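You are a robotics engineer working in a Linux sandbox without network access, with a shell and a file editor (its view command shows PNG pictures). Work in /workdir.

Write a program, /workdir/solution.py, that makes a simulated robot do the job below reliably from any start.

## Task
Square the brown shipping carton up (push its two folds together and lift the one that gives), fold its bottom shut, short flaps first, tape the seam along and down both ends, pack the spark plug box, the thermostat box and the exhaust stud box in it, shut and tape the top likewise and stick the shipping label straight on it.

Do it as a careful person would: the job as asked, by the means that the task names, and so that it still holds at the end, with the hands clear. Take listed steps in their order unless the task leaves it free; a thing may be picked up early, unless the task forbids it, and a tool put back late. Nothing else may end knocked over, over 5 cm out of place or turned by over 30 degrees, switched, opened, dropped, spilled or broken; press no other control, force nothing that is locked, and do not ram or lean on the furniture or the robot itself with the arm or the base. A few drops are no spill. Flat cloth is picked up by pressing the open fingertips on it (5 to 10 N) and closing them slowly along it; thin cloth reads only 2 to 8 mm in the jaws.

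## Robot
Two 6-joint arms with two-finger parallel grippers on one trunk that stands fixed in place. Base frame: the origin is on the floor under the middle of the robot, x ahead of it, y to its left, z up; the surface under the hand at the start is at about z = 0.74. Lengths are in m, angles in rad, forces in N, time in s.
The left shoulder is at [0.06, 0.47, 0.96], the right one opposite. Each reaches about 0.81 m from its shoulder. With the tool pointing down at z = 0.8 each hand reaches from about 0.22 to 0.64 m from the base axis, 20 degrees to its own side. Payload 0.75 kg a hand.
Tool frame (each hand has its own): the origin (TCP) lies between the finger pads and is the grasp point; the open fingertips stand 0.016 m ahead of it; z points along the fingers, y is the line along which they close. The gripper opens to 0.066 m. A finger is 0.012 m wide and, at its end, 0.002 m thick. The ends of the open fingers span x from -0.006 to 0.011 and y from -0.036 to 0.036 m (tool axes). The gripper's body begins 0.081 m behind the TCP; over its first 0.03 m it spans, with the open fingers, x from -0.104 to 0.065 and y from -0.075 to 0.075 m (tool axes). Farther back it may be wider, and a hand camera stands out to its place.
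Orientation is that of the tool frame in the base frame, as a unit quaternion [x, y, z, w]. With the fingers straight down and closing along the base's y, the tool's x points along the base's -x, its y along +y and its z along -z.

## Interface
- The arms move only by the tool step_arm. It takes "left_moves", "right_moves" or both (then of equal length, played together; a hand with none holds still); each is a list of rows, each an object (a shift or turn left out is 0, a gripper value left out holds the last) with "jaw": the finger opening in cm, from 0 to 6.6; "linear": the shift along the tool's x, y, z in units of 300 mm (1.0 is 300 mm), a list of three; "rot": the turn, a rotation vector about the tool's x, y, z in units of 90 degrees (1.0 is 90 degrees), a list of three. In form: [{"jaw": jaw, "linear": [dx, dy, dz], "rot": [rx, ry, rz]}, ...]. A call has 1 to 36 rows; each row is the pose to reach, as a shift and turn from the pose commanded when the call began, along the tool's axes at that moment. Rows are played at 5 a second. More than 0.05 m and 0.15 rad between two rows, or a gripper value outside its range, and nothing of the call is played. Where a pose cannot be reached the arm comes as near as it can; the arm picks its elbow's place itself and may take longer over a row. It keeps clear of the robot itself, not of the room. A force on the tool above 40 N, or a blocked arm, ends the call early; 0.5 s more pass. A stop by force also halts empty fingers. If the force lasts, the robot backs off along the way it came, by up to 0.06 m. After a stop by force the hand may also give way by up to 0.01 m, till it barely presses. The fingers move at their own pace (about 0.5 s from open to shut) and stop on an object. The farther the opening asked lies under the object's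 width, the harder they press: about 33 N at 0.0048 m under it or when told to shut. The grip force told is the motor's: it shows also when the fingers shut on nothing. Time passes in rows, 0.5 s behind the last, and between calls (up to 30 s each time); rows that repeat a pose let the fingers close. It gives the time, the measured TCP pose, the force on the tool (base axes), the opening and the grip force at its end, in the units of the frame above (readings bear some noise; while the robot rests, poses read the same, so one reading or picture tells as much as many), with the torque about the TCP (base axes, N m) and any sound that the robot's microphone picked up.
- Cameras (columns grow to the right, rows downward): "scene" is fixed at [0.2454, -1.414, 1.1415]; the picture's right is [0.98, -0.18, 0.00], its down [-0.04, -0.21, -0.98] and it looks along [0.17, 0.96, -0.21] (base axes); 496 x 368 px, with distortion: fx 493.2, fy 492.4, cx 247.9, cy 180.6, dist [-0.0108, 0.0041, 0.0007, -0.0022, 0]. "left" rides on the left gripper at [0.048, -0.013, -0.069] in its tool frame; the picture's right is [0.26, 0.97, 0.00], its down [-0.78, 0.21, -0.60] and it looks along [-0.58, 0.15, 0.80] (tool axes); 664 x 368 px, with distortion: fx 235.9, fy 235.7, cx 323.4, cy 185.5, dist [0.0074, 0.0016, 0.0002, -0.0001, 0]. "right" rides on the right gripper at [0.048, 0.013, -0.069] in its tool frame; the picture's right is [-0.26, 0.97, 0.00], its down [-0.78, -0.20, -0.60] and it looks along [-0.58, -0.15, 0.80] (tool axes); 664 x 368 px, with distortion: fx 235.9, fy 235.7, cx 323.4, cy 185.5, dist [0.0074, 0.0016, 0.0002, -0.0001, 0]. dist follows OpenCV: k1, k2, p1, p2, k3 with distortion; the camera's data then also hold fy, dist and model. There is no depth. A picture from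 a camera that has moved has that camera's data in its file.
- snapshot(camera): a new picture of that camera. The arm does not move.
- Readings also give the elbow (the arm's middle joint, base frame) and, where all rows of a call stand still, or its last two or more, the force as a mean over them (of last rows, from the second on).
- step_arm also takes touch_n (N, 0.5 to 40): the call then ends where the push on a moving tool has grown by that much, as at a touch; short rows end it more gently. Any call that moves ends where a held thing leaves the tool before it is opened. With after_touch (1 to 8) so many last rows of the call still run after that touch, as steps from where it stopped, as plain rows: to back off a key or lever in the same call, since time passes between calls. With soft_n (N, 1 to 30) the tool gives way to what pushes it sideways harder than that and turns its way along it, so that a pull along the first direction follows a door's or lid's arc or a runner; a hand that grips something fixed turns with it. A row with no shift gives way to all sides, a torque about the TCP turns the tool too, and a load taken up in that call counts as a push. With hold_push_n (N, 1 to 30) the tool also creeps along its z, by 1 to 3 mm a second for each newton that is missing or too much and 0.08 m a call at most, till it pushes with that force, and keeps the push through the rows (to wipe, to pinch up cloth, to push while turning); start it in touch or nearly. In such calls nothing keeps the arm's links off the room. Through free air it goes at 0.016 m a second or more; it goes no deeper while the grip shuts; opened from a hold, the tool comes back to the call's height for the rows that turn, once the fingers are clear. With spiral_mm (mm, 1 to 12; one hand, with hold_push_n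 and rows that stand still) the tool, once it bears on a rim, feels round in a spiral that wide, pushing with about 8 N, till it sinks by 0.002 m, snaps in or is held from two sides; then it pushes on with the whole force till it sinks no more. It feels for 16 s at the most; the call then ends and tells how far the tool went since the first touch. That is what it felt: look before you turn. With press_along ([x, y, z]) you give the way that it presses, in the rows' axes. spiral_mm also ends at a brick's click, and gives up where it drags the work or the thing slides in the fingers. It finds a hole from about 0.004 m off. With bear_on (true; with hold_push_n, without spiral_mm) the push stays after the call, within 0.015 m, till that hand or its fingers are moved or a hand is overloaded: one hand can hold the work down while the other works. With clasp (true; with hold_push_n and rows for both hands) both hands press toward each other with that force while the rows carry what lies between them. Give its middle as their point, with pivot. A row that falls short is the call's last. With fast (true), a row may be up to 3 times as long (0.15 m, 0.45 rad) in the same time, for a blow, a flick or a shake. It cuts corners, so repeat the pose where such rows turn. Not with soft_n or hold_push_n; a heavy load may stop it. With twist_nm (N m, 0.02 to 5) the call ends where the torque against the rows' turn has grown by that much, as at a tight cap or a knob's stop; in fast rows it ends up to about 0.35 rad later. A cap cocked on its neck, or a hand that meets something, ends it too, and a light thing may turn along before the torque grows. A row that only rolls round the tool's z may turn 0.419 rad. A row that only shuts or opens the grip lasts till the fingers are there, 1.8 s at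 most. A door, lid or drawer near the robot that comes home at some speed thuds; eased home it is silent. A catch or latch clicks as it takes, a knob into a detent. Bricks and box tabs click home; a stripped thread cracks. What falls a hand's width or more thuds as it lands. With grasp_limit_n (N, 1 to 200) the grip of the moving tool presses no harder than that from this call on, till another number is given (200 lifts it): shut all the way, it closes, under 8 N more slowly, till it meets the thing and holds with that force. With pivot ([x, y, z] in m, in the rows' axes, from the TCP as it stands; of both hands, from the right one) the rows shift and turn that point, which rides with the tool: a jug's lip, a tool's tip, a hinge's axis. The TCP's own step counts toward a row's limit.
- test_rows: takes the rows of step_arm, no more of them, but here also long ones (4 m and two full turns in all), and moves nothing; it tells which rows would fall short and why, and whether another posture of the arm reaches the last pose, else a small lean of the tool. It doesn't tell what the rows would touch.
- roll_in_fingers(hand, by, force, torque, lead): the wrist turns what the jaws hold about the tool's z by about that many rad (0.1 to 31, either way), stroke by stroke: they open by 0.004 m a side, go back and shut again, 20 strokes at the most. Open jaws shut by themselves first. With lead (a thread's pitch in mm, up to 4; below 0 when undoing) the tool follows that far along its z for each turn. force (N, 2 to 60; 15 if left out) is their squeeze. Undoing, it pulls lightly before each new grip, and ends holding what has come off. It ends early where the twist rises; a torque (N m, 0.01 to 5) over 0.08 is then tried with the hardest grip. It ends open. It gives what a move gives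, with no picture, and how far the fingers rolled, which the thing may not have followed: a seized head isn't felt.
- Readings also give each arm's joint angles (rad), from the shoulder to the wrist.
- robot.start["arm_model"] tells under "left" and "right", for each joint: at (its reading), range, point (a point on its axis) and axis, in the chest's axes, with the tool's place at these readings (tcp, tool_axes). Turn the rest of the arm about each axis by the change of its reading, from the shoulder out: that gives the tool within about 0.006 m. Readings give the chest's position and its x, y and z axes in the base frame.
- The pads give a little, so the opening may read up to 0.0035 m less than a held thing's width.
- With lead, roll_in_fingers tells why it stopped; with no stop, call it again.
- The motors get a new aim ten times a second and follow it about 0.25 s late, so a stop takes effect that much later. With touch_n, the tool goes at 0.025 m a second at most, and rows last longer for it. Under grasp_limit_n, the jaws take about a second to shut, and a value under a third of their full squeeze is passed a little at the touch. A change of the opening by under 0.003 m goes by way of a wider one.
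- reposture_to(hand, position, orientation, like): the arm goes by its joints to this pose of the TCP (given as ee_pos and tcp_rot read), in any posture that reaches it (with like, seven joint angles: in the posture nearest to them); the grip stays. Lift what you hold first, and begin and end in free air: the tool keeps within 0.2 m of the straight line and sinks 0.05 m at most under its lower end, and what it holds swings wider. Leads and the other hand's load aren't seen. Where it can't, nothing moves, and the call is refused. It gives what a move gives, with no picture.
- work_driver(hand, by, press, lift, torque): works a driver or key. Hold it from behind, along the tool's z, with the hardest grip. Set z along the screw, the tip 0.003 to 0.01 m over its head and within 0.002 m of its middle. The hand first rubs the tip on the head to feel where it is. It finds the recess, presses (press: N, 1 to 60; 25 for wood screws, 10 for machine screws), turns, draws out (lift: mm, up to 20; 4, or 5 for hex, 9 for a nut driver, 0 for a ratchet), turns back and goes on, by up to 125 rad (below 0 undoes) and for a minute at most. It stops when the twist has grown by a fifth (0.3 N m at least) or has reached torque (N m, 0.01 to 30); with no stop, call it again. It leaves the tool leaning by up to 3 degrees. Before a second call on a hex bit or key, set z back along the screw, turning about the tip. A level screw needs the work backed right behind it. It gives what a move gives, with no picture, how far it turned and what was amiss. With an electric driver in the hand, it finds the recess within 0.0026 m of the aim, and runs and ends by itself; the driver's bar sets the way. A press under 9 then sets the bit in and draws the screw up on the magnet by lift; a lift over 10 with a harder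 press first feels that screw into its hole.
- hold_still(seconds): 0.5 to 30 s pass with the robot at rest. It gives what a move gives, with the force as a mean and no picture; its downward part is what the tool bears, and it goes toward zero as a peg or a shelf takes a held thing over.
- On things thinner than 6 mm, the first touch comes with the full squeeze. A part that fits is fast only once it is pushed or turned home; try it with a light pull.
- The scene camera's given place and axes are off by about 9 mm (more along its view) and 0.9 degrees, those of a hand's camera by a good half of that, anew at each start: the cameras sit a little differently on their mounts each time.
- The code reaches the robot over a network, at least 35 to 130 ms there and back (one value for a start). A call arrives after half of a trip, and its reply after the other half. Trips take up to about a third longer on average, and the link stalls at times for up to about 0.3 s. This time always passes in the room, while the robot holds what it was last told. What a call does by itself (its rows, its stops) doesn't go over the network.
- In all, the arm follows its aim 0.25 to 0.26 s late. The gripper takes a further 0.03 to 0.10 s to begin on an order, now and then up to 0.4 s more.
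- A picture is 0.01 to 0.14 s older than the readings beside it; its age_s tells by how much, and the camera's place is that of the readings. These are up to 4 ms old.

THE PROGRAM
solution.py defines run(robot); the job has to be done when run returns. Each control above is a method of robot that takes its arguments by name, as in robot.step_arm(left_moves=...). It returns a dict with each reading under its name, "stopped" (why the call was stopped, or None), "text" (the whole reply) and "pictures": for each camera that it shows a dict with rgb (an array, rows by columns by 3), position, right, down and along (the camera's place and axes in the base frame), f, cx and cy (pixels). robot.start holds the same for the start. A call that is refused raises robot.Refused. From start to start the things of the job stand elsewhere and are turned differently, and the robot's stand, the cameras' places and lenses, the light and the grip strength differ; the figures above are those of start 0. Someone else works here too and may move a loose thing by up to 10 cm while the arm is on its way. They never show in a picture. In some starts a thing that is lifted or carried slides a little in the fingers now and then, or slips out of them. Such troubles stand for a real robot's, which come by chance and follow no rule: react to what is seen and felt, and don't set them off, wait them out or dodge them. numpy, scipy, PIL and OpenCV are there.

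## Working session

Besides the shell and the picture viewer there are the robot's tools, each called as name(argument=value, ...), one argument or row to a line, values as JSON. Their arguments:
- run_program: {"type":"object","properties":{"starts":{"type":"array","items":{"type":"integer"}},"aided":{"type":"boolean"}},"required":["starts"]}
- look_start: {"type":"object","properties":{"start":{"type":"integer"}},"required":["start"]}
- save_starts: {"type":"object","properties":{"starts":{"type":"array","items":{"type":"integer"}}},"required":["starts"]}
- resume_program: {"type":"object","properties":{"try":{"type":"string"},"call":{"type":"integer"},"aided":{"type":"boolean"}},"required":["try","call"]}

Start 0 reads:
time_s: 0.0
left_ee_pos: [0.3397, 0.1009, 1.0182]
left_tcp_rot: [0.001, 1.0, 0.006, -0.004]
left_wrist_force: [0.0, -0.6, 0.1]
left_torque: [-0.05, -0.01, 0.0]
left_gripper_width: 0.0661
left_grasp_force: 0.0
left_joint angles: [0.923, 0.379, 0.0, 1.189, 0.0, 1.59, 0.92]
left_elbow: [0.1602, 0.3381, 1.2172]
right_ee_pos: [0.3401, -0.244, 1.0594]
right_tcp_rot: [0.0, 1.0, -0.004, -0.003]
right_wrist_force: [-0.4, -0.1, -0.7]
right_torque: [0.02, 0.02, 0.02]
right_gripper_width: 0.0661
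right_grasp_force: 0.1
right_joint angles: [0.679, 0.009, 0.0, 1.564, 0.0, 1.581, 0.679]
right_elbow: [0.1081, -0.431, 1.2589]
chest position: [0.0001, 0.0002, 0.9599]
chest axes: [[1.0, 0.0004, 0.0], [-0.0004, 1.0, 0.0], [0.0, 0.0, 1.0]]
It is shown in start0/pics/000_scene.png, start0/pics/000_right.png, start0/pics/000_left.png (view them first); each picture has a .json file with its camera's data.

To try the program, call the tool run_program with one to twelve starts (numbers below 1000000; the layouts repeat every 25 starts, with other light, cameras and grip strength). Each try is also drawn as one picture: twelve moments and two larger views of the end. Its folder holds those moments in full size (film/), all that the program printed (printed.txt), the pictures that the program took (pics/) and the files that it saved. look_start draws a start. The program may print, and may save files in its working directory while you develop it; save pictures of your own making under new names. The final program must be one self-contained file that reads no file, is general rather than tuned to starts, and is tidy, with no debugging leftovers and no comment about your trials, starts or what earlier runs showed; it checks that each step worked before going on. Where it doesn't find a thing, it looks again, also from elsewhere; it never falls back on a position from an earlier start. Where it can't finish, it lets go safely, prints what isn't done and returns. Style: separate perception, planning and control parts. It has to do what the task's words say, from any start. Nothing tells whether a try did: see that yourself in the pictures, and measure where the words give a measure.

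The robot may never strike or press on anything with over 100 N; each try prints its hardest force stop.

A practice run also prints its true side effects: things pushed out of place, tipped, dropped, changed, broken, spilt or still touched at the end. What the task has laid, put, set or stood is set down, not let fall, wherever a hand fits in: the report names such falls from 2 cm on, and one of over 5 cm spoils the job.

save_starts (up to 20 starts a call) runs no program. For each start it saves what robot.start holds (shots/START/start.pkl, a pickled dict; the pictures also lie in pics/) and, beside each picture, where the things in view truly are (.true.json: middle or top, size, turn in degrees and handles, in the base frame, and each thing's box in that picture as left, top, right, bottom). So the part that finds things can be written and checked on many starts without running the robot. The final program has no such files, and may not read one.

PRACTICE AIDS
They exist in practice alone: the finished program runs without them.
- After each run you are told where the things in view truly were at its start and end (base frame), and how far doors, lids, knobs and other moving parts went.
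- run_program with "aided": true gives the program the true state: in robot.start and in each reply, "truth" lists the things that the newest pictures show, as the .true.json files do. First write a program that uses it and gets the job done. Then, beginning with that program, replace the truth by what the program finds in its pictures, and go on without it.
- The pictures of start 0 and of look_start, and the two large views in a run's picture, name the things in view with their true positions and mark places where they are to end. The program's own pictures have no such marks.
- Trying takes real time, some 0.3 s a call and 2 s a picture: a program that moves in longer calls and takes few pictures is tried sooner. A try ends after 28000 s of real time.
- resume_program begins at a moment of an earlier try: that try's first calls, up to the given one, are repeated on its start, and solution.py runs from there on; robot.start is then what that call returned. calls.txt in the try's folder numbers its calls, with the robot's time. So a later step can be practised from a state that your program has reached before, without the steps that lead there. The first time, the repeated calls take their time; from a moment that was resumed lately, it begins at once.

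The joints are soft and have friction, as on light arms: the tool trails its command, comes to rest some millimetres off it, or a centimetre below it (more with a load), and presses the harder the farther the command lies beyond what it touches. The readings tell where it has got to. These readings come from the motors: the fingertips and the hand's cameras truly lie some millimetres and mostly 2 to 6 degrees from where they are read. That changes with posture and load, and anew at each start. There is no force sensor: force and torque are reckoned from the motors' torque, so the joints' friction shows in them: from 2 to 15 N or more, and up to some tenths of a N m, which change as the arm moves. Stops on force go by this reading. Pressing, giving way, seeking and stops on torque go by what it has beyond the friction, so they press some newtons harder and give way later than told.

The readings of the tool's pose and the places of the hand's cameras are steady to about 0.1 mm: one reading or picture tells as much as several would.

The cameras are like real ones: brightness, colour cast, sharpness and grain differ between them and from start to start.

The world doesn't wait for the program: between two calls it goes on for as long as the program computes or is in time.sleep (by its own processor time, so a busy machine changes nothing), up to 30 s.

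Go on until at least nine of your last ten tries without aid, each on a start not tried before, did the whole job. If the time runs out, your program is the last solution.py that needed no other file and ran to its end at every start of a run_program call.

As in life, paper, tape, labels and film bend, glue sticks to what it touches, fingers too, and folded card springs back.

```bash
cd /workdir; ls -laR . | head -50; nproc; free -g; python3 -V; pip list 2>/dev/null | head -80
```

```text
.:
total 16
drwxr-xr-x  4 agent agent 4096 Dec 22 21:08 .
drwxr-xr-x 22 root  root  4096 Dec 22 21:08 ..
drwxr-xr-x  2 agent agent 4096 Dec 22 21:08 pics
drwxr-xr-x  3 agent agent 4096 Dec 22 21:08 start0

./pics:
total 8
drwxr-xr-x 2 agent agent 4096 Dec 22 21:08 .
drwxr-xr-x 4 agent agent 4096 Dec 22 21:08 ..

./start0:
total 12
drwxr-xr-x 3 agent agent 4096 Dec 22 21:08 .
drwxr-xr-x 4 agent agent 4096 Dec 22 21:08 ..
drwxr-xr-x 2 agent agent 4096 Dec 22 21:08 pics

./start0/pics:
total 960
drwxr-xr-x 2 agent agent   4096 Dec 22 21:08 .
drwxr-xr-x 3 agent agent   4096 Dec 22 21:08 ..
-rw-r--r-- 1 agent agent    274 Jan  1  1970 000_left.json
-rw-r--r-- 1 agent agent 343685 Jan  1  1970 000_left.png
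-rw-r--r-- 1 agent agent    275 Jan  1  1970 000_right.json
-rw-r--r-- 1 agent agent 330087 Jan  1  1970 000_right.png
-rw-r--r-- 1 agent agent    276 Jan  1  1970 000_scene.json
-rw-r--r-- 1 agent agent 284883 Jan  1  1970 000_scene.png
2
               total        used        free      shared  buff/cache   available
Mem:               3           0           3           0           0           3
Swap:              0           0           0
Python 3.13.15
```

View /workdir/start0/pics/000_scene.png

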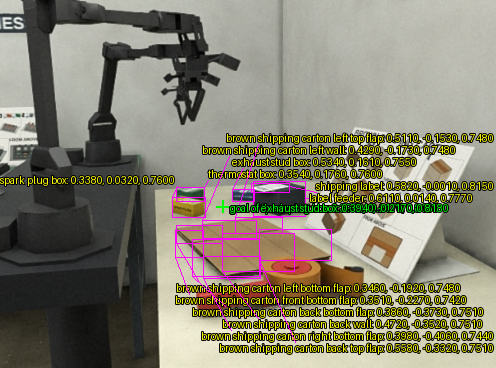

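View /workdir/start0/pics/000_left.png

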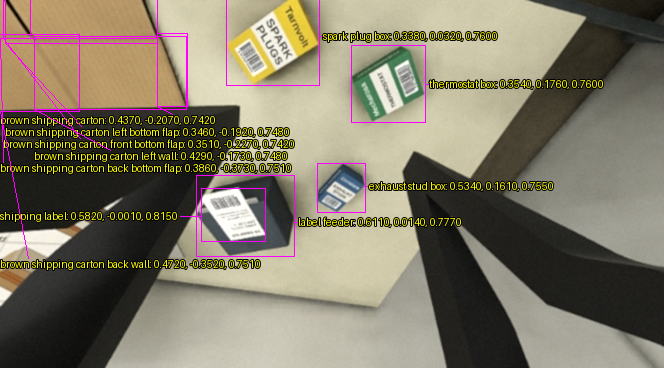

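View /workdir/start0/pics/000_right.png

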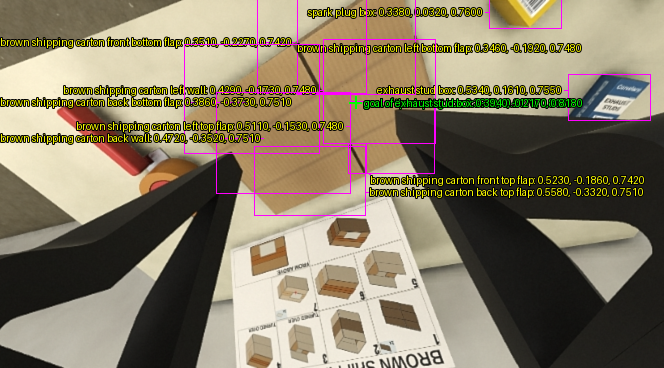

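save_starts(
  starts=[0,1,2,3,4,5,6,7,8,9,10,11,12,13,14,15,16,17,18,19],
)

```text
shots/0: start.pkl, pics/000_scene.true.json, pics/000_right.true.json, pics/000_left.true.json
shots/1: start.pkl, pics/000_scene.true.json, pics/000_right.true.json, pics/000_left.true.json
shots/2: start.pkl, pics/000_scene.true.json, pics/000_right.true.json, pics/000_left.true.json
shots/3: start.pkl, pics/000_scene.true.json, pics/000_right.true.json, pics/000_left.true.json
shots/4: start.pkl, pics/000_scene.true.json, pics/000_right.true.json, pics/000_left.true.json
shots/5: start.pkl, pics/000_scene.true.json, pics/000_right.true.json, pics/000_left.true.json
shots/6: start.pkl, pics/000_scene.true.json, pics/000_right.true.json, pics/000_left.true.json
shots/7: start.pkl, pics/000_scene.true.json, pics/000_right.true.json, pics/000_left.true.json
shots/8: start.pkl, pics/000_scene.true.json, pics/000_right.true.json, pics/000_left.true.json
shots/9: start.pkl, pics/000_scene.true.json, pics/000_right.true.json, pics/000_left.true.json
shots/10: start.pkl, pics/000_scene.true.json, pics/000_right.true.json, pics/000_left.true.json
shots/11: start.pkl, pics/000_scene.true.json, pics/000_right.true.json, pics/000_left.true.json
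shots/12: start.pkl, pics/000_scene.true.json, pics/000_right.true.json, pics/000_left.true.json
shots/13: start.pkl, pics/000_scene.true.json, pics/000_right.true.json, pics/000_left.true.json
shots/14: start.pkl, pics/000_scene.true.json, pics/000_right.true.json, pics/000_left.true.json
shots/15: start.pkl, pics/000_scene.true.json, pics/000_right.true.json, pics/000_left.true.json
shots/16: start.pkl, pics/000_scene.true.json, pics/000_right.true.json, pics/000_left.true.json
shots/17: start.pkl, pics/000_scene.true.json, pics/000_right.true.json, pics/000_left.true.json
shots/18: start.pkl, pics/000_scene.true.json, pics/000_right.true.json, pics/000_left.true.json
shots/19: start.pkl, pics/000_scene.true.json, pics/000_right.true.json, pics/000_left.true.json
```

save_starts(
  starts=[20,21,22,23,24],
)

```text
shots/20: start.pkl, pics/000_scene.true.json, pics/000_right.true.json, pics/000_left.true.json
shots/21: start.pkl, pics/000_scene.true.json, pics/000_right.true.json, pics/000_left.true.json
shots/22: start.pkl, pics/000_scene.true.json, pics/000_right.true.json, pics/000_left.true.json
shots/23: start.pkl, pics/000_scene.true.json, pics/000_right.true.json, pics/000_left.true.json
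shots/24: start.pkl, pics/000_scene.true.json, pics/000_right.true.json, pics/000_left.true.json
```

```bash
cd /workdir; ls shots/0/pics; python3 -c "
import pickle,json
s=pickle.load(open('shots/0/start.pkl','rb'))
for k,v in s.items():
    if k=='pictures':
        for c,p in v.items():
            print(c,{a:(b if a!='rgb' else b.shape) for a,b in p.items()})
    else: print(k,repr(v))
for c in ['scene','right','left']:
    t=json.load(open(f'shots/0/pics/000_{c}.true.json'))
    print(c, type(t))
    if isinstance(t,dict):
        for k,v in t.items():
            if isinstance(v,list):
                for x in v: print('  ',x)
            else: print(k,v)
    else:
        for x in t: print('  ',x)
"; python3 -c "
import importlib
for m in ['numpy','scipy','cv2','PIL','matplotlib','mujoco','torch','numba','sklearn','skimage']:
    try:
        print(m, importlib.import_module(m).__version__)
    except Exception as e: print(m,'none')
"; which gcc g++ cc
```

```text
000_left.json
000_left.png
000_left.true.json
000_right.json
000_right.png
000_right.true.json
000_scene.json
000_scene.png
000_scene.true.json
stopped None
text 'time_s: 0.0\nleft_ee_pos: [0.3397, 0.1009, 1.0182]\nleft_tcp_rot: [0.001, 1.0, 0.006, -0.004]\nleft_wrist_force: [0.0, -0.6, 0.1]\nleft_torque: [-0.05, -0.01, 0.0]\nleft_gripper_width: 0.0661\nleft_grasp_force: 0.0\nleft_joint angles: [0.923, 0.379, 0.0, 1.189, 0.0, 1.59, 0.92]\nleft_elbow: [0.1602, 0.3381, 1.2172]\nright_ee_pos: [0.3401, -0.244, 1.0594]\nright_tcp_rot: [0.0, 1.0, -0.004, -0.003]\nright_wrist_force: [-0.4, -0.1, -0.7]\nright_torque: [0.02, 0.02, 0.02]\nright_gripper_width: 0.0661\nright_grasp_force: 0.1\nright_joint angles: [0.679, 0.009, 0.0, 1.564, 0.0, 1.581, 0.679]\nright_elbow: [0.1081, -0.431, 1.2589]\nchest position: [0.0001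, 0.0002, 0.9599]\nchest axes: [[1.0, 0.0004, 0.0], [-0.0004, 1.0, 0.0], [0.0, 0.0, 1.0]]'
time_s 0.0
left_ee_pos [0.3397, 0.1009, 1.0182]
left_tcp_rot [0.001, 1.0, 0.006, -0.004]
left_wrist_force [0.0, -0.6, 0.1]
left_torque [-0.05, -0.01, 0.0]
left_gripper_width 0.0661
left_grasp_force 0.0
left_joint angles [0.923, 0.379, 0.0, 1.189, 0.0, 1.59, 0.92]
left_elbow [0.1602, 0.3381, 1.2172]
right_ee_pos [0.3401, -0.244, 1.0594]
right_tcp_rot [0.0, 1.0, -0.004, -0.003]
right_wrist_force [-0.4, -0.1, -0.7]
right_torque [0.02, 0.02, 0.02]
right_gripper_width 0.0661
right_grasp_force 0.1
right_joint angles [0.679, 0.009, 0.0, 1.564, 0.0, 1.581, 0.679]
right_elbow [0.1081, -0.431, 1.2589]
chest position [0.0001, 0.0002, 0.9599]
chest axes [[1.0, 0.0004, 0.0], [-0.0004, 1.0, 0.0], [0.0, 0.0, 1.0]]
scene {'position': array([ 0.2454, -1.414 ,  1.1415]), 'right': array([ 0.9844, -0.1757,  0.    ]), 'down': array([-0.0366, -0.2053, -0.978 ]), 'along': array([ 0.1719,  0.9628, -0.2085]), 'f': 493.2, 'cx': 247.9, 'cy': 180.6, 'fy': 492.4, 'dist': array([-0.0108,  0.0041,  0.0007, -0.0022,  0.    ]), 'model': 'radial', 'age_s': 0.097, 'rgb': (368, 496, 3)}
right {'position': array([ 0.2921, -0.2314,  1.13  ]), 'right': array([ 0.2544,  0.9671, -0.0095]), 'down': array([ 0.781 , -0.1997,  0.5917]), 'along': array([ 0.5703, -0.158 , -0.8062]), 'f': 235.9, 'cx': 323.4, 'cy': 185.5, 'fy': 235.7, 'dist': array([ 0.0074,  0.0016,  0.0002, -0.0001,  0.    ]), 'model': 'radial', 'age_s': 0.103, 'rgb': (368, 664, 3)}
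left {'position': array([0.293 , 0.0865, 1.0879]), 'right': array([-0.2561,  0.9666,  0.0135]), 'down': array([0.7811, 0.1988, 0.592 ]), 'along': array([ 0.5694,  0.1622, -0.8059]), 'f': 235.9, 'cx': 323.4, 'cy': 185.5, 'fy': 235.7, 'dist': array([ 0.0074,  0.0016,  0.0002, -0.0001,  0.    ]), 'model': 'radial', 'age_s': 0.089, 'rgb': (368, 664, 3)}
arm_model {'left': {'at': [0.92276, 0.37856, 0.0, 1.18822, -0.00017, 1.58965, 0.92049], 'range': [[-3.05433, 3.05433], [-1.81514, 1.22173], [0.0, 0.0], [0.03491, 3.10669], [-3.05433, 3.05433], [-1.8326, 2.19911], [-3.05433, 3.05433]], 'point': [[0.06, 0.47, -0.048], [0.06, 0.47, 0.0], [0.06, 0.47, 0.0], [0.1603, 0.3375, 0.2568], [0.281, 0.1781, 0.2576], [0.3414, 0.0983, 0.258], [0.3405, 0.0996, 0.1532]], 'axis': [[0.0, 0.0, -1.0], [0.7973, 0.6036, 0.0], [0.0, 0.0, 0.0], [0.7973, 0.6036, 0.0], [-0.6036, 0.7973, -0.004], [0.7973, 0.6036, 0.0002], [0.0088, -0.012, 0.9999]], 'slides': [False, False, False, False, False, False, False], 'tcp': [0.3397, 0.1007, 0.0582], 'tool_axes': [[-1.0, 0.0014, 0.008], [0.0015, 0.9999, 0.012], [-0.008, 0.012, -0.9999]]}, 'right': {'at': [0.67946, 0.00838, 0.0, 1.56329, -0.00035, 1.58109, 0.67841], 'range': [[-3.05433, 3.05433], [-1.81514, 1.22173], [0.0, 0.0], [0.03491, 3.10669], [-3.05433, 3.05433], [-1.8326, 2.19911], [-3.05433, 3.05433]], 'point': [[0.06, -0.47, -0.0481], [0.06, -0.47, 0.0], [0.06, -0.47, 0.0], [0.1083, -0.431, 0.2995], [0.2639, -0.3053, 0.2993], [0.3417, -0.2425, 0.2992], [0.3408, -0.2433, 0.1944]], 'axis': [[0.0, 0.0, 1.0], [-0.6283, 0.778, 0.0], [0.0, 0.0, 0.0], [-0.6283, 0.778, 0.0], [0.778, 0.6283, -0.001], [-0.6283, 0.778, -0.0004], [-0.0085, -0.0074, -0.9999]], 'slides': [False, False, False, False, False, False, False], 'tcp': [0.3401, -0.244, 0.0995], 'tool_axes': [[-1.0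, -0.0001, 0.0077], [-0.0001, 1.0, -0.0074], [-0.0077, -0.0074, -0.9999]]}}
scene <class 'dict'>
time_s 0.0
   {'name': 'brown shipping carton', 'centre': [0.437, -0.207, 0.742], 'size': [0.22, 0.101, 0.004], 'yaw': -77.0, 'tilt': 0, 'foot_top_z': [0.74, 0.743]}
   {'name': 'spark plug box', 'centre': [0.338, 0.032, 0.76], 'size': [0.048, 0.092, 0.04], 'yaw': 40.0, 'tilt': 0, 'foot_top_z': [0.74, 0.78], 'box': [172, 197, 205, 217]}
   {'name': 'brown shipping carton inside', 'top': [0.394, -0.217, 0.818], 'size': [0.208, 0.138], 'yaw': -77.0}
   {'name': 'thermostat box', 'centre': [0.354, 0.176, 0.76], 'size': [0.056, 0.07, 0.04], 'yaw': -137.0, 'tilt': 0, 'foot_top_z': [0.74, 0.78], 'box': [176, 187, 204, 201]}
   {'name': 'exhaust stud box', 'centre': [0.534, 0.161, 0.755], 'size': [0.045, 0.075, 0.03], 'yaw': 66.0, 'tilt': 0, 'foot_top_z': [0.74, 0.77], 'box': [232, 189, 254, 201]}
   {'name': 'shipping label', 'centre': [0.582, -0.001, 0.815], 'size': [0.064, 0.1, 0.0], 'yaw': -63.0, 'tilt': 0, 'foot_top_z': [0.814, 0.816], 'box': [251, 183, 289, 192]}
   {'name': 'brown shipping carton left bottom flap', 'centre': [0.346, -0.192, 0.748], 'handles': [[0.323, -0.223, 0.749]], 'moves': 'turns', 'axis': [0.23, -0.97, 0.03], 'pivot': [0.383, -0.183, 0.748], 'now': 0.0, 'shut_open': [90.0, 0.0], 'box': [176, 225, 222, 243]}
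   {'name': 'brown shipping carton front bottom flap', 'centre': [0.351, -0.227, 0.742], 'handles': [[0.313, -0.2, 0.742]], 'moves': 'turns', 'axis': [-0.23, 0.97, 0.0], 'pivot': [0.388, -0.218, 0.742], 'now': 0.0, 'shut_open': [90.0, 0.0], 'box': [175, 230, 203, 257]}
   {'name': 'brown shipping carton left wall', 'centre': [0.429, -0.173, 0.748], 'moves': 'turns', 'axis': [-0.97, -0.23, 0.0], 'pivot': [0.446, -0.245, 0.749], 'now': 2.0, 'shut_open': [90.0, 0.0], 'box': [202, 220, 256, 238]}
   {'name': 'brown shipping carton back bottom flap', 'centre': [0.386, -0.373, 0.751], 'handles': [[0.365, -0.415, 0.751]], 'moves': 'turns', 'axis': [0.23, -0.97, 0.0], 'pivot': [0.423, -0.364, 0.751], 'now': 0.0, 'shut_open': [90.0, 0.0], 'box': [192, 239, 259, 276]}
   {'name': 'brown shipping carton back wall', 'centre': [0.472, -0.352, 0.751], 'moves': 'turns', 'axis': [-0.97, -0.23, 0.0], 'pivot': [0.498, -0.459, 0.749], 'now': 178.0, 'shut_open': [90.0, 0.0], 'box': [222, 233, 294, 271]}
   {'name': 'brown shipping carton right bottom flap', 'centre': [0.398, -0.406, 0.744], 'handles': [[0.363, -0.39, 0.744]], 'moves': 'turns', 'axis': [-0.23, 0.97, -0.03], 'pivot': [0.435, -0.397, 0.744], 'now': -0.0, 'shut_open': [90.0, 0.0], 'box': [203, 256, 260, 278]}
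   {'name': 'brown shipping carton left top flap', 'centre': [0.511, -0.153, 0.748], 'handles': [[0.54, -0.146, 0.748]], 'moves': 'turns', 'axis': [-0.23, 0.97, -0.03], 'pivot': [0.474, -0.162, 0.748], 'now': 0.0, 'shut_open': [90.0, 0.0], 'box': [235, 217, 282, 233]}
   {'name': 'brown shipping carton front top flap', 'centre': [0.523, -0.186, 0.742], 'handles': [[0.552, -0.179, 0.742]], 'moves': 'turns', 'axis': [0.23, -0.97, 0.0], 'pivot': [0.486, -0.195, 0.742], 'now': 0.0, 'shut_open': [90.0, 0.0]}
   {'name': 'label feeder', 'centre': [0.611, 0.014, 0.777], 'size': [0.12, 0.118, 0.075], 'yaw': -63.0, 'tilt': 0, 'foot_top_z': [0.74, 0.815], 'box': [253, 181, 305, 216]}
   {'name': 'brown shipping carton back top flap', 'centre': [0.558, -0.332, 0.751], 'handles': [[0.587, -0.325, 0.751]], 'moves': 'turns', 'axis': [-0.23, 0.97, 0.0], 'pivot': [0.521, -0.341, 0.751], 'now': 0.0, 'shut_open': [90.0, 0.0], 'box': [259, 229, 331, 260]}
right <class 'dict'>
time_s 0.0
   {'name': 'brown shipping carton', 'centre': [0.437, -0.207, 0.742], 'size': [0.22, 0.101, 0.004], 'yaw': -77.0, 'tilt': 0, 'foot_top_z': [0.74, 0.743]}
   {'name': 'spark plug box', 'centre': [0.338, 0.032, 0.76], 'size': [0.048, 0.092, 0.04], 'yaw': 40.0, 'tilt': 0, 'foot_top_z': [0.74, 0.78], 'box': [489, -4, 561, 28]}
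   {'name': 'brown shipping carton inside', 'top': [0.394, -0.217, 0.818], 'size': [0.208, 0.138], 'yaw': -77.0}
   {'name': 'thermostat box', 'centre': [0.354, 0.176, 0.76], 'size': [0.056, 0.07, 0.04], 'yaw': -137.0, 'tilt': 0, 'foot_top_z': [0.74, 0.78]}
   {'name': 'exhaust stud box', 'centre': [0.534, 0.161, 0.755], 'size': [0.045, 0.075, 0.03], 'yaw': 66.0, 'tilt': 0, 'foot_top_z': [0.74, 0.77], 'box': [568, 74, 650, 120]}
   {'name': 'shipping label', 'centre': [0.582, -0.001, 0.815], 'size': [0.064, 0.1, 0.0], 'yaw': -63.0, 'tilt': 0, 'foot_top_z': [0.814, 0.816]}
   {'name': 'brown shipping carton left bottom flap', 'centre': [0.346, -0.192, 0.748], 'handles': [[0.323, -0.223, 0.749]], 'moves': 'turns', 'axis': [0.23, -0.97, 0.03], 'pivot': [0.383, -0.183, 0.748], 'now': 0.0, 'shut_open': [90.0, 0.0], 'box': [297, -3, 415, 94]}
   {'name': 'brown shipping carton front bottom flap', 'centre': [0.351, -0.227, 0.742], 'handles': [[0.313, -0.2, 0.742]], 'moves': 'turns', 'axis': [-0.23, 0.97, 0.0], 'pivot': [0.388, -0.218, 0.742], 'now': 0.0, 'shut_open': [90.0, 0.0], 'box': [257, -3, 366, 93]}
   {'name': 'brown shipping carton left wall', 'centre': [0.429, -0.173, 0.748], 'moves': 'turns', 'axis': [-0.97, -0.23, 0.0], 'pivot': [0.446, -0.245, 0.749], 'now': 2.0, 'shut_open': [90.0, 0.0], 'box': [323, 39, 435, 143]}
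   {'name': 'brown shipping carton back bottom flap', 'centre': [0.386, -0.373, 0.751], 'handles': [[0.365, -0.415, 0.751]], 'moves': 'turns', 'axis': [0.23, -0.97, 0.0], 'pivot': [0.423, -0.364, 0.751], 'now': 0.0, 'shut_open': [90.0, 0.0], 'box': [184, 44, 319, 153]}
   {'name': 'brown shipping carton back wall', 'centre': [0.472, -0.352, 0.751], 'moves': 'turns', 'axis': [-0.97, -0.23, 0.0], 'pivot': [0.498, -0.459, 0.749], 'now': 178.0, 'shut_open': [90.0, 0.0], 'box': [216, 92, 350, 193]}
   {'name': 'brown shipping carton right bottom flap', 'centre': [0.398, -0.406, 0.744], 'handles': [[0.363, -0.39, 0.744]], 'moves': 'turns', 'axis': [-0.23, 0.97, -0.03], 'pivot': [0.435, -0.397, 0.744], 'now': -0.0, 'shut_open': [90.0, 0.0]}
   {'name': 'brown shipping carton left top flap', 'centre': [0.511, -0.153, 0.748], 'handles': [[0.54, -0.146, 0.748]], 'moves': 'turns', 'axis': [-0.23, 0.97, -0.03], 'pivot': [0.474, -0.162, 0.748], 'now': 0.0, 'shut_open': [90.0, 0.0], 'box': [350, 101, 434, 173]}
   {'name': 'brown shipping carton front top flap', 'centre': [0.523, -0.186, 0.742], 'handles': [[0.552, -0.179, 0.742]], 'moves': 'turns', 'axis': [0.23, -0.97, 0.0], 'pivot': [0.486, -0.195, 0.742], 'now': 0.0, 'shut_open': [90.0, 0.0], 'box': [348, 143, 366, 173]}
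   {'name': 'label feeder', 'centre': [0.611, 0.014, 0.777], 'size': [0.12, 0.118, 0.075], 'yaw': -63.0, 'tilt': 0, 'foot_top_z': [0.74, 0.815]}
   {'name': 'brown shipping carton back top flap', 'centre': [0.558, -0.332, 0.751], 'handles': [[0.587, -0.325, 0.751]], 'moves': 'turns', 'axis': [-0.23, 0.97, 0.0], 'pivot': [0.521, -0.341, 0.751], 'now': 0.0, 'shut_open': [90.0, 0.0], 'box': [254, 146, 365, 215]}
left <class 'dict'>
time_s 0.0
   {'name': 'brown shipping carton', 'centre': [0.437, -0.207, 0.742], 'size': [0.22, 0.101, 0.004], 'yaw': -77.0, 'tilt': 0, 'foot_top_z': [0.74, 0.743], 'box': [157, 33, 187, 106]}
   {'name': 'spark plug box', 'centre': [0.338, 0.032, 0.76], 'size': [0.048, 0.092, 0.04], 'yaw': 40.0, 'tilt': 0, 'foot_top_z': [0.74, 0.78], 'box': [226, -3, 319, 85]}
   {'name': 'brown shipping carton inside', 'top': [0.394, -0.217, 0.818], 'size': [0.208, 0.138], 'yaw': -77.0}
   {'name': 'thermostat box', 'centre': [0.354, 0.176, 0.76], 'size': [0.056, 0.07, 0.04], 'yaw': -137.0, 'tilt': 0, 'foot_top_z': [0.74, 0.78], 'box': [351, 45, 425, 122]}
   {'name': 'exhaust stud box', 'centre': [0.534, 0.161, 0.755], 'size': [0.045, 0.075, 0.03], 'yaw': 66.0, 'tilt': 0, 'foot_top_z': [0.74, 0.77], 'box': [317, 163, 365, 212]}
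   {'name': 'shipping label', 'centre': [0.582, -0.001, 0.815], 'size': [0.064, 0.1, 0.0], 'yaw': -63.0, 'tilt': 0, 'foot_top_z': [0.814, 0.816], 'box': [201, 188, 265, 241]}
   {'name': 'brown shipping carton left bottom flap', 'centre': [0.346, -0.192, 0.748], 'handles': [[0.323, -0.223, 0.749]], 'moves': 'turns', 'axis': [0.23, -0.97, 0.03], 'pivot': [0.383, -0.183, 0.748], 'now': 0.0, 'shut_open': [90.0, 0.0], 'box': [5, -6, 157, 43]}
   {'name': 'brown shipping carton front bottom flap', 'centre': [0.351, -0.227, 0.742], 'handles': [[0.313, -0.2, 0.742]], 'moves': 'turns', 'axis': [-0.23, 0.97, 0.0], 'pivot': [0.388, -0.218, 0.742], 'now': 0.0, 'shut_open': [90.0, 0.0], 'box': [3, -7, 157, 38]}
   {'name': 'brown shipping carton left wall', 'centre': [0.429, -0.173, 0.748], 'moves': 'turns', 'axis': [-0.97, -0.23, 0.0], 'pivot': [0.446, -0.245, 0.749], 'now': 2.0, 'shut_open': [90.0, 0.0], 'box': [34, 36, 186, 109]}
   {'name': 'brown shipping carton back bottom flap', 'centre': [0.386, -0.373, 0.751], 'handles': [[0.365, -0.415, 0.751]], 'moves': 'turns', 'axis': [0.23, -0.97, 0.0], 'pivot': [0.423, -0.364, 0.751], 'now': 0.0, 'shut_open': [90.0, 0.0], 'box': [-23, -7, 30, 38]}
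   {'name': 'brown shipping carton back wall', 'centre': [0.472, -0.352, 0.751], 'moves': 'turns', 'axis': [-0.97, -0.23, 0.0], 'pivot': [0.498, -0.459, 0.749], 'now': 178.0, 'shut_open': [90.0, 0.0], 'box': [-22, 34, 79, 111]}
   {'name': 'brown shipping carton right bottom flap', 'centre': [0.398, -0.406, 0.744], 'handles': [[0.363, -0.39, 0.744]], 'moves': 'turns', 'axis': [-0.23, 0.97, -0.03], 'pivot': [0.435, -0.397, 0.744], 'now': -0.0, 'shut_open': [90.0, 0.0]}
   {'name': 'brown shipping carton left top flap', 'centre': [0.511, -0.153, 0.748], 'handles': [[0.54, -0.146, 0.748]], 'moves': 'turns', 'axis': [-0.23, 0.97, -0.03], 'pivot': [0.474, -0.162, 0.748], 'now': 0.0, 'shut_open': [90.0, 0.0]}
   {'name': 'brown shipping carton front top flap', 'centre': [0.523, -0.186, 0.742], 'handles': [[0.552, -0.179, 0.742]], 'moves': 'turns', 'axis': [0.23, -0.97, 0.0], 'pivot': [0.486, -0.195, 0.742], 'now': 0.0, 'shut_open': [90.0, 0.0]}
   {'name': 'label feeder', 'centre': [0.611, 0.014, 0.777], 'size': [0.12, 0.118, 0.075], 'yaw': -63.0, 'tilt': 0, 'foot_top_z': [0.74, 0.815], 'box': [196, 175, 294, 256]}
   {'name': 'brown shipping carton back top flap', 'centre': [0.558, -0.332, 0.751], 'handles': [[0.587, -0.325, 0.751]], 'moves': 'turns', 'axis': [-0.23, 0.97, 0.0], 'pivot': [0.521, -0.341, 0.751], 'now': 0.0, 'shut_open': [90.0, 0.0]}
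numpy 2.3.5
scipy 1.16.1
cv2 4.12.0
PIL 12.3.0
matplotlib none
mujoco 3.10.0
torch none
numba none
sklearn none
skimage nonewhich: no gcc in (/usr/local/sbin:/usr/local/bin:/usr/sbin:/usr/bin:/sbin:/bin)
which: no g++ in (/usr/local/sbin:/usr/local/bin:/usr/sbin:/usr/bin:/sbin:/bin)
which: no cc in (/usr/local/sbin:/usr/local/bin:/usr/sbin:/usr/bin:/sbin:/bin)
```

```bash
cd /workdir; mkdir -p v; cat > mont.py <<'E'
import sys,cv2,numpy as np
def mont(files,out,cols=3,scale=1.0,crop=None,label=True):
    ims=[]
    for f in files:
        im=cv2.imread(f) if isinstance(f,str) else f
        if crop: im=im[crop[1]:crop[3],crop[0]:crop[2]]
        im=cv2.resize(im,None,fx=scale,fy=scale,interpolation=cv2.INTER_CUBIC if scale>1 else cv2.INTER_AREA)
        if label and isinstance(f,str): cv2.putText(im,f[-34:],(3,12),cv2.FONT_HERSHEY_SIMPLEX,0.4,(0,0,255),1)
        ims.append(im)
    h=max(i.shape[0] for i in ims);w=max(i.shape[1] for i in ims)
    rows=(len(ims)+cols-1)//cols
    M=np.zeros((rows*h,cols*w,3),np.uint8)
    for k,i in enumerate(ims): M[k//cols*h:k//cols*h+i.shape[0],k%cols*w:k%cols*w+i.shape[1]]=i
    cv2.imwrite(out,M)
if __name__=='__main__':
    mont(sys.argv[4:],sys.argv[1],int(sys.argv[2]),float(sys.argv[3]))
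E
python3 mont.py v/a.png 1 3 shots/0/pics/000_scene.png; python3 mont.py v/b.png 1 2.5 shots/0/pics/000_right.png; python3 mont.py v/c.png 4 1 $(for i in 0 1 2 3 4 5 6 7 8 9 10 11; do echo shots/$i/pics/000_scene.png; done); python3 mont.py v/d.png 3 1 $(for i in 0 1 2 3 4 5 6 7 8 9 10 11; do echo shots/$i/pics/000_right.png; done);  python3 mont.py v/e.png 3 1 $(for i in 0 1 2 3 4 5 6 7 8 9 10 11; do echo shots/$i/pics/000_left.png; done)
```

```text
(no output)
```

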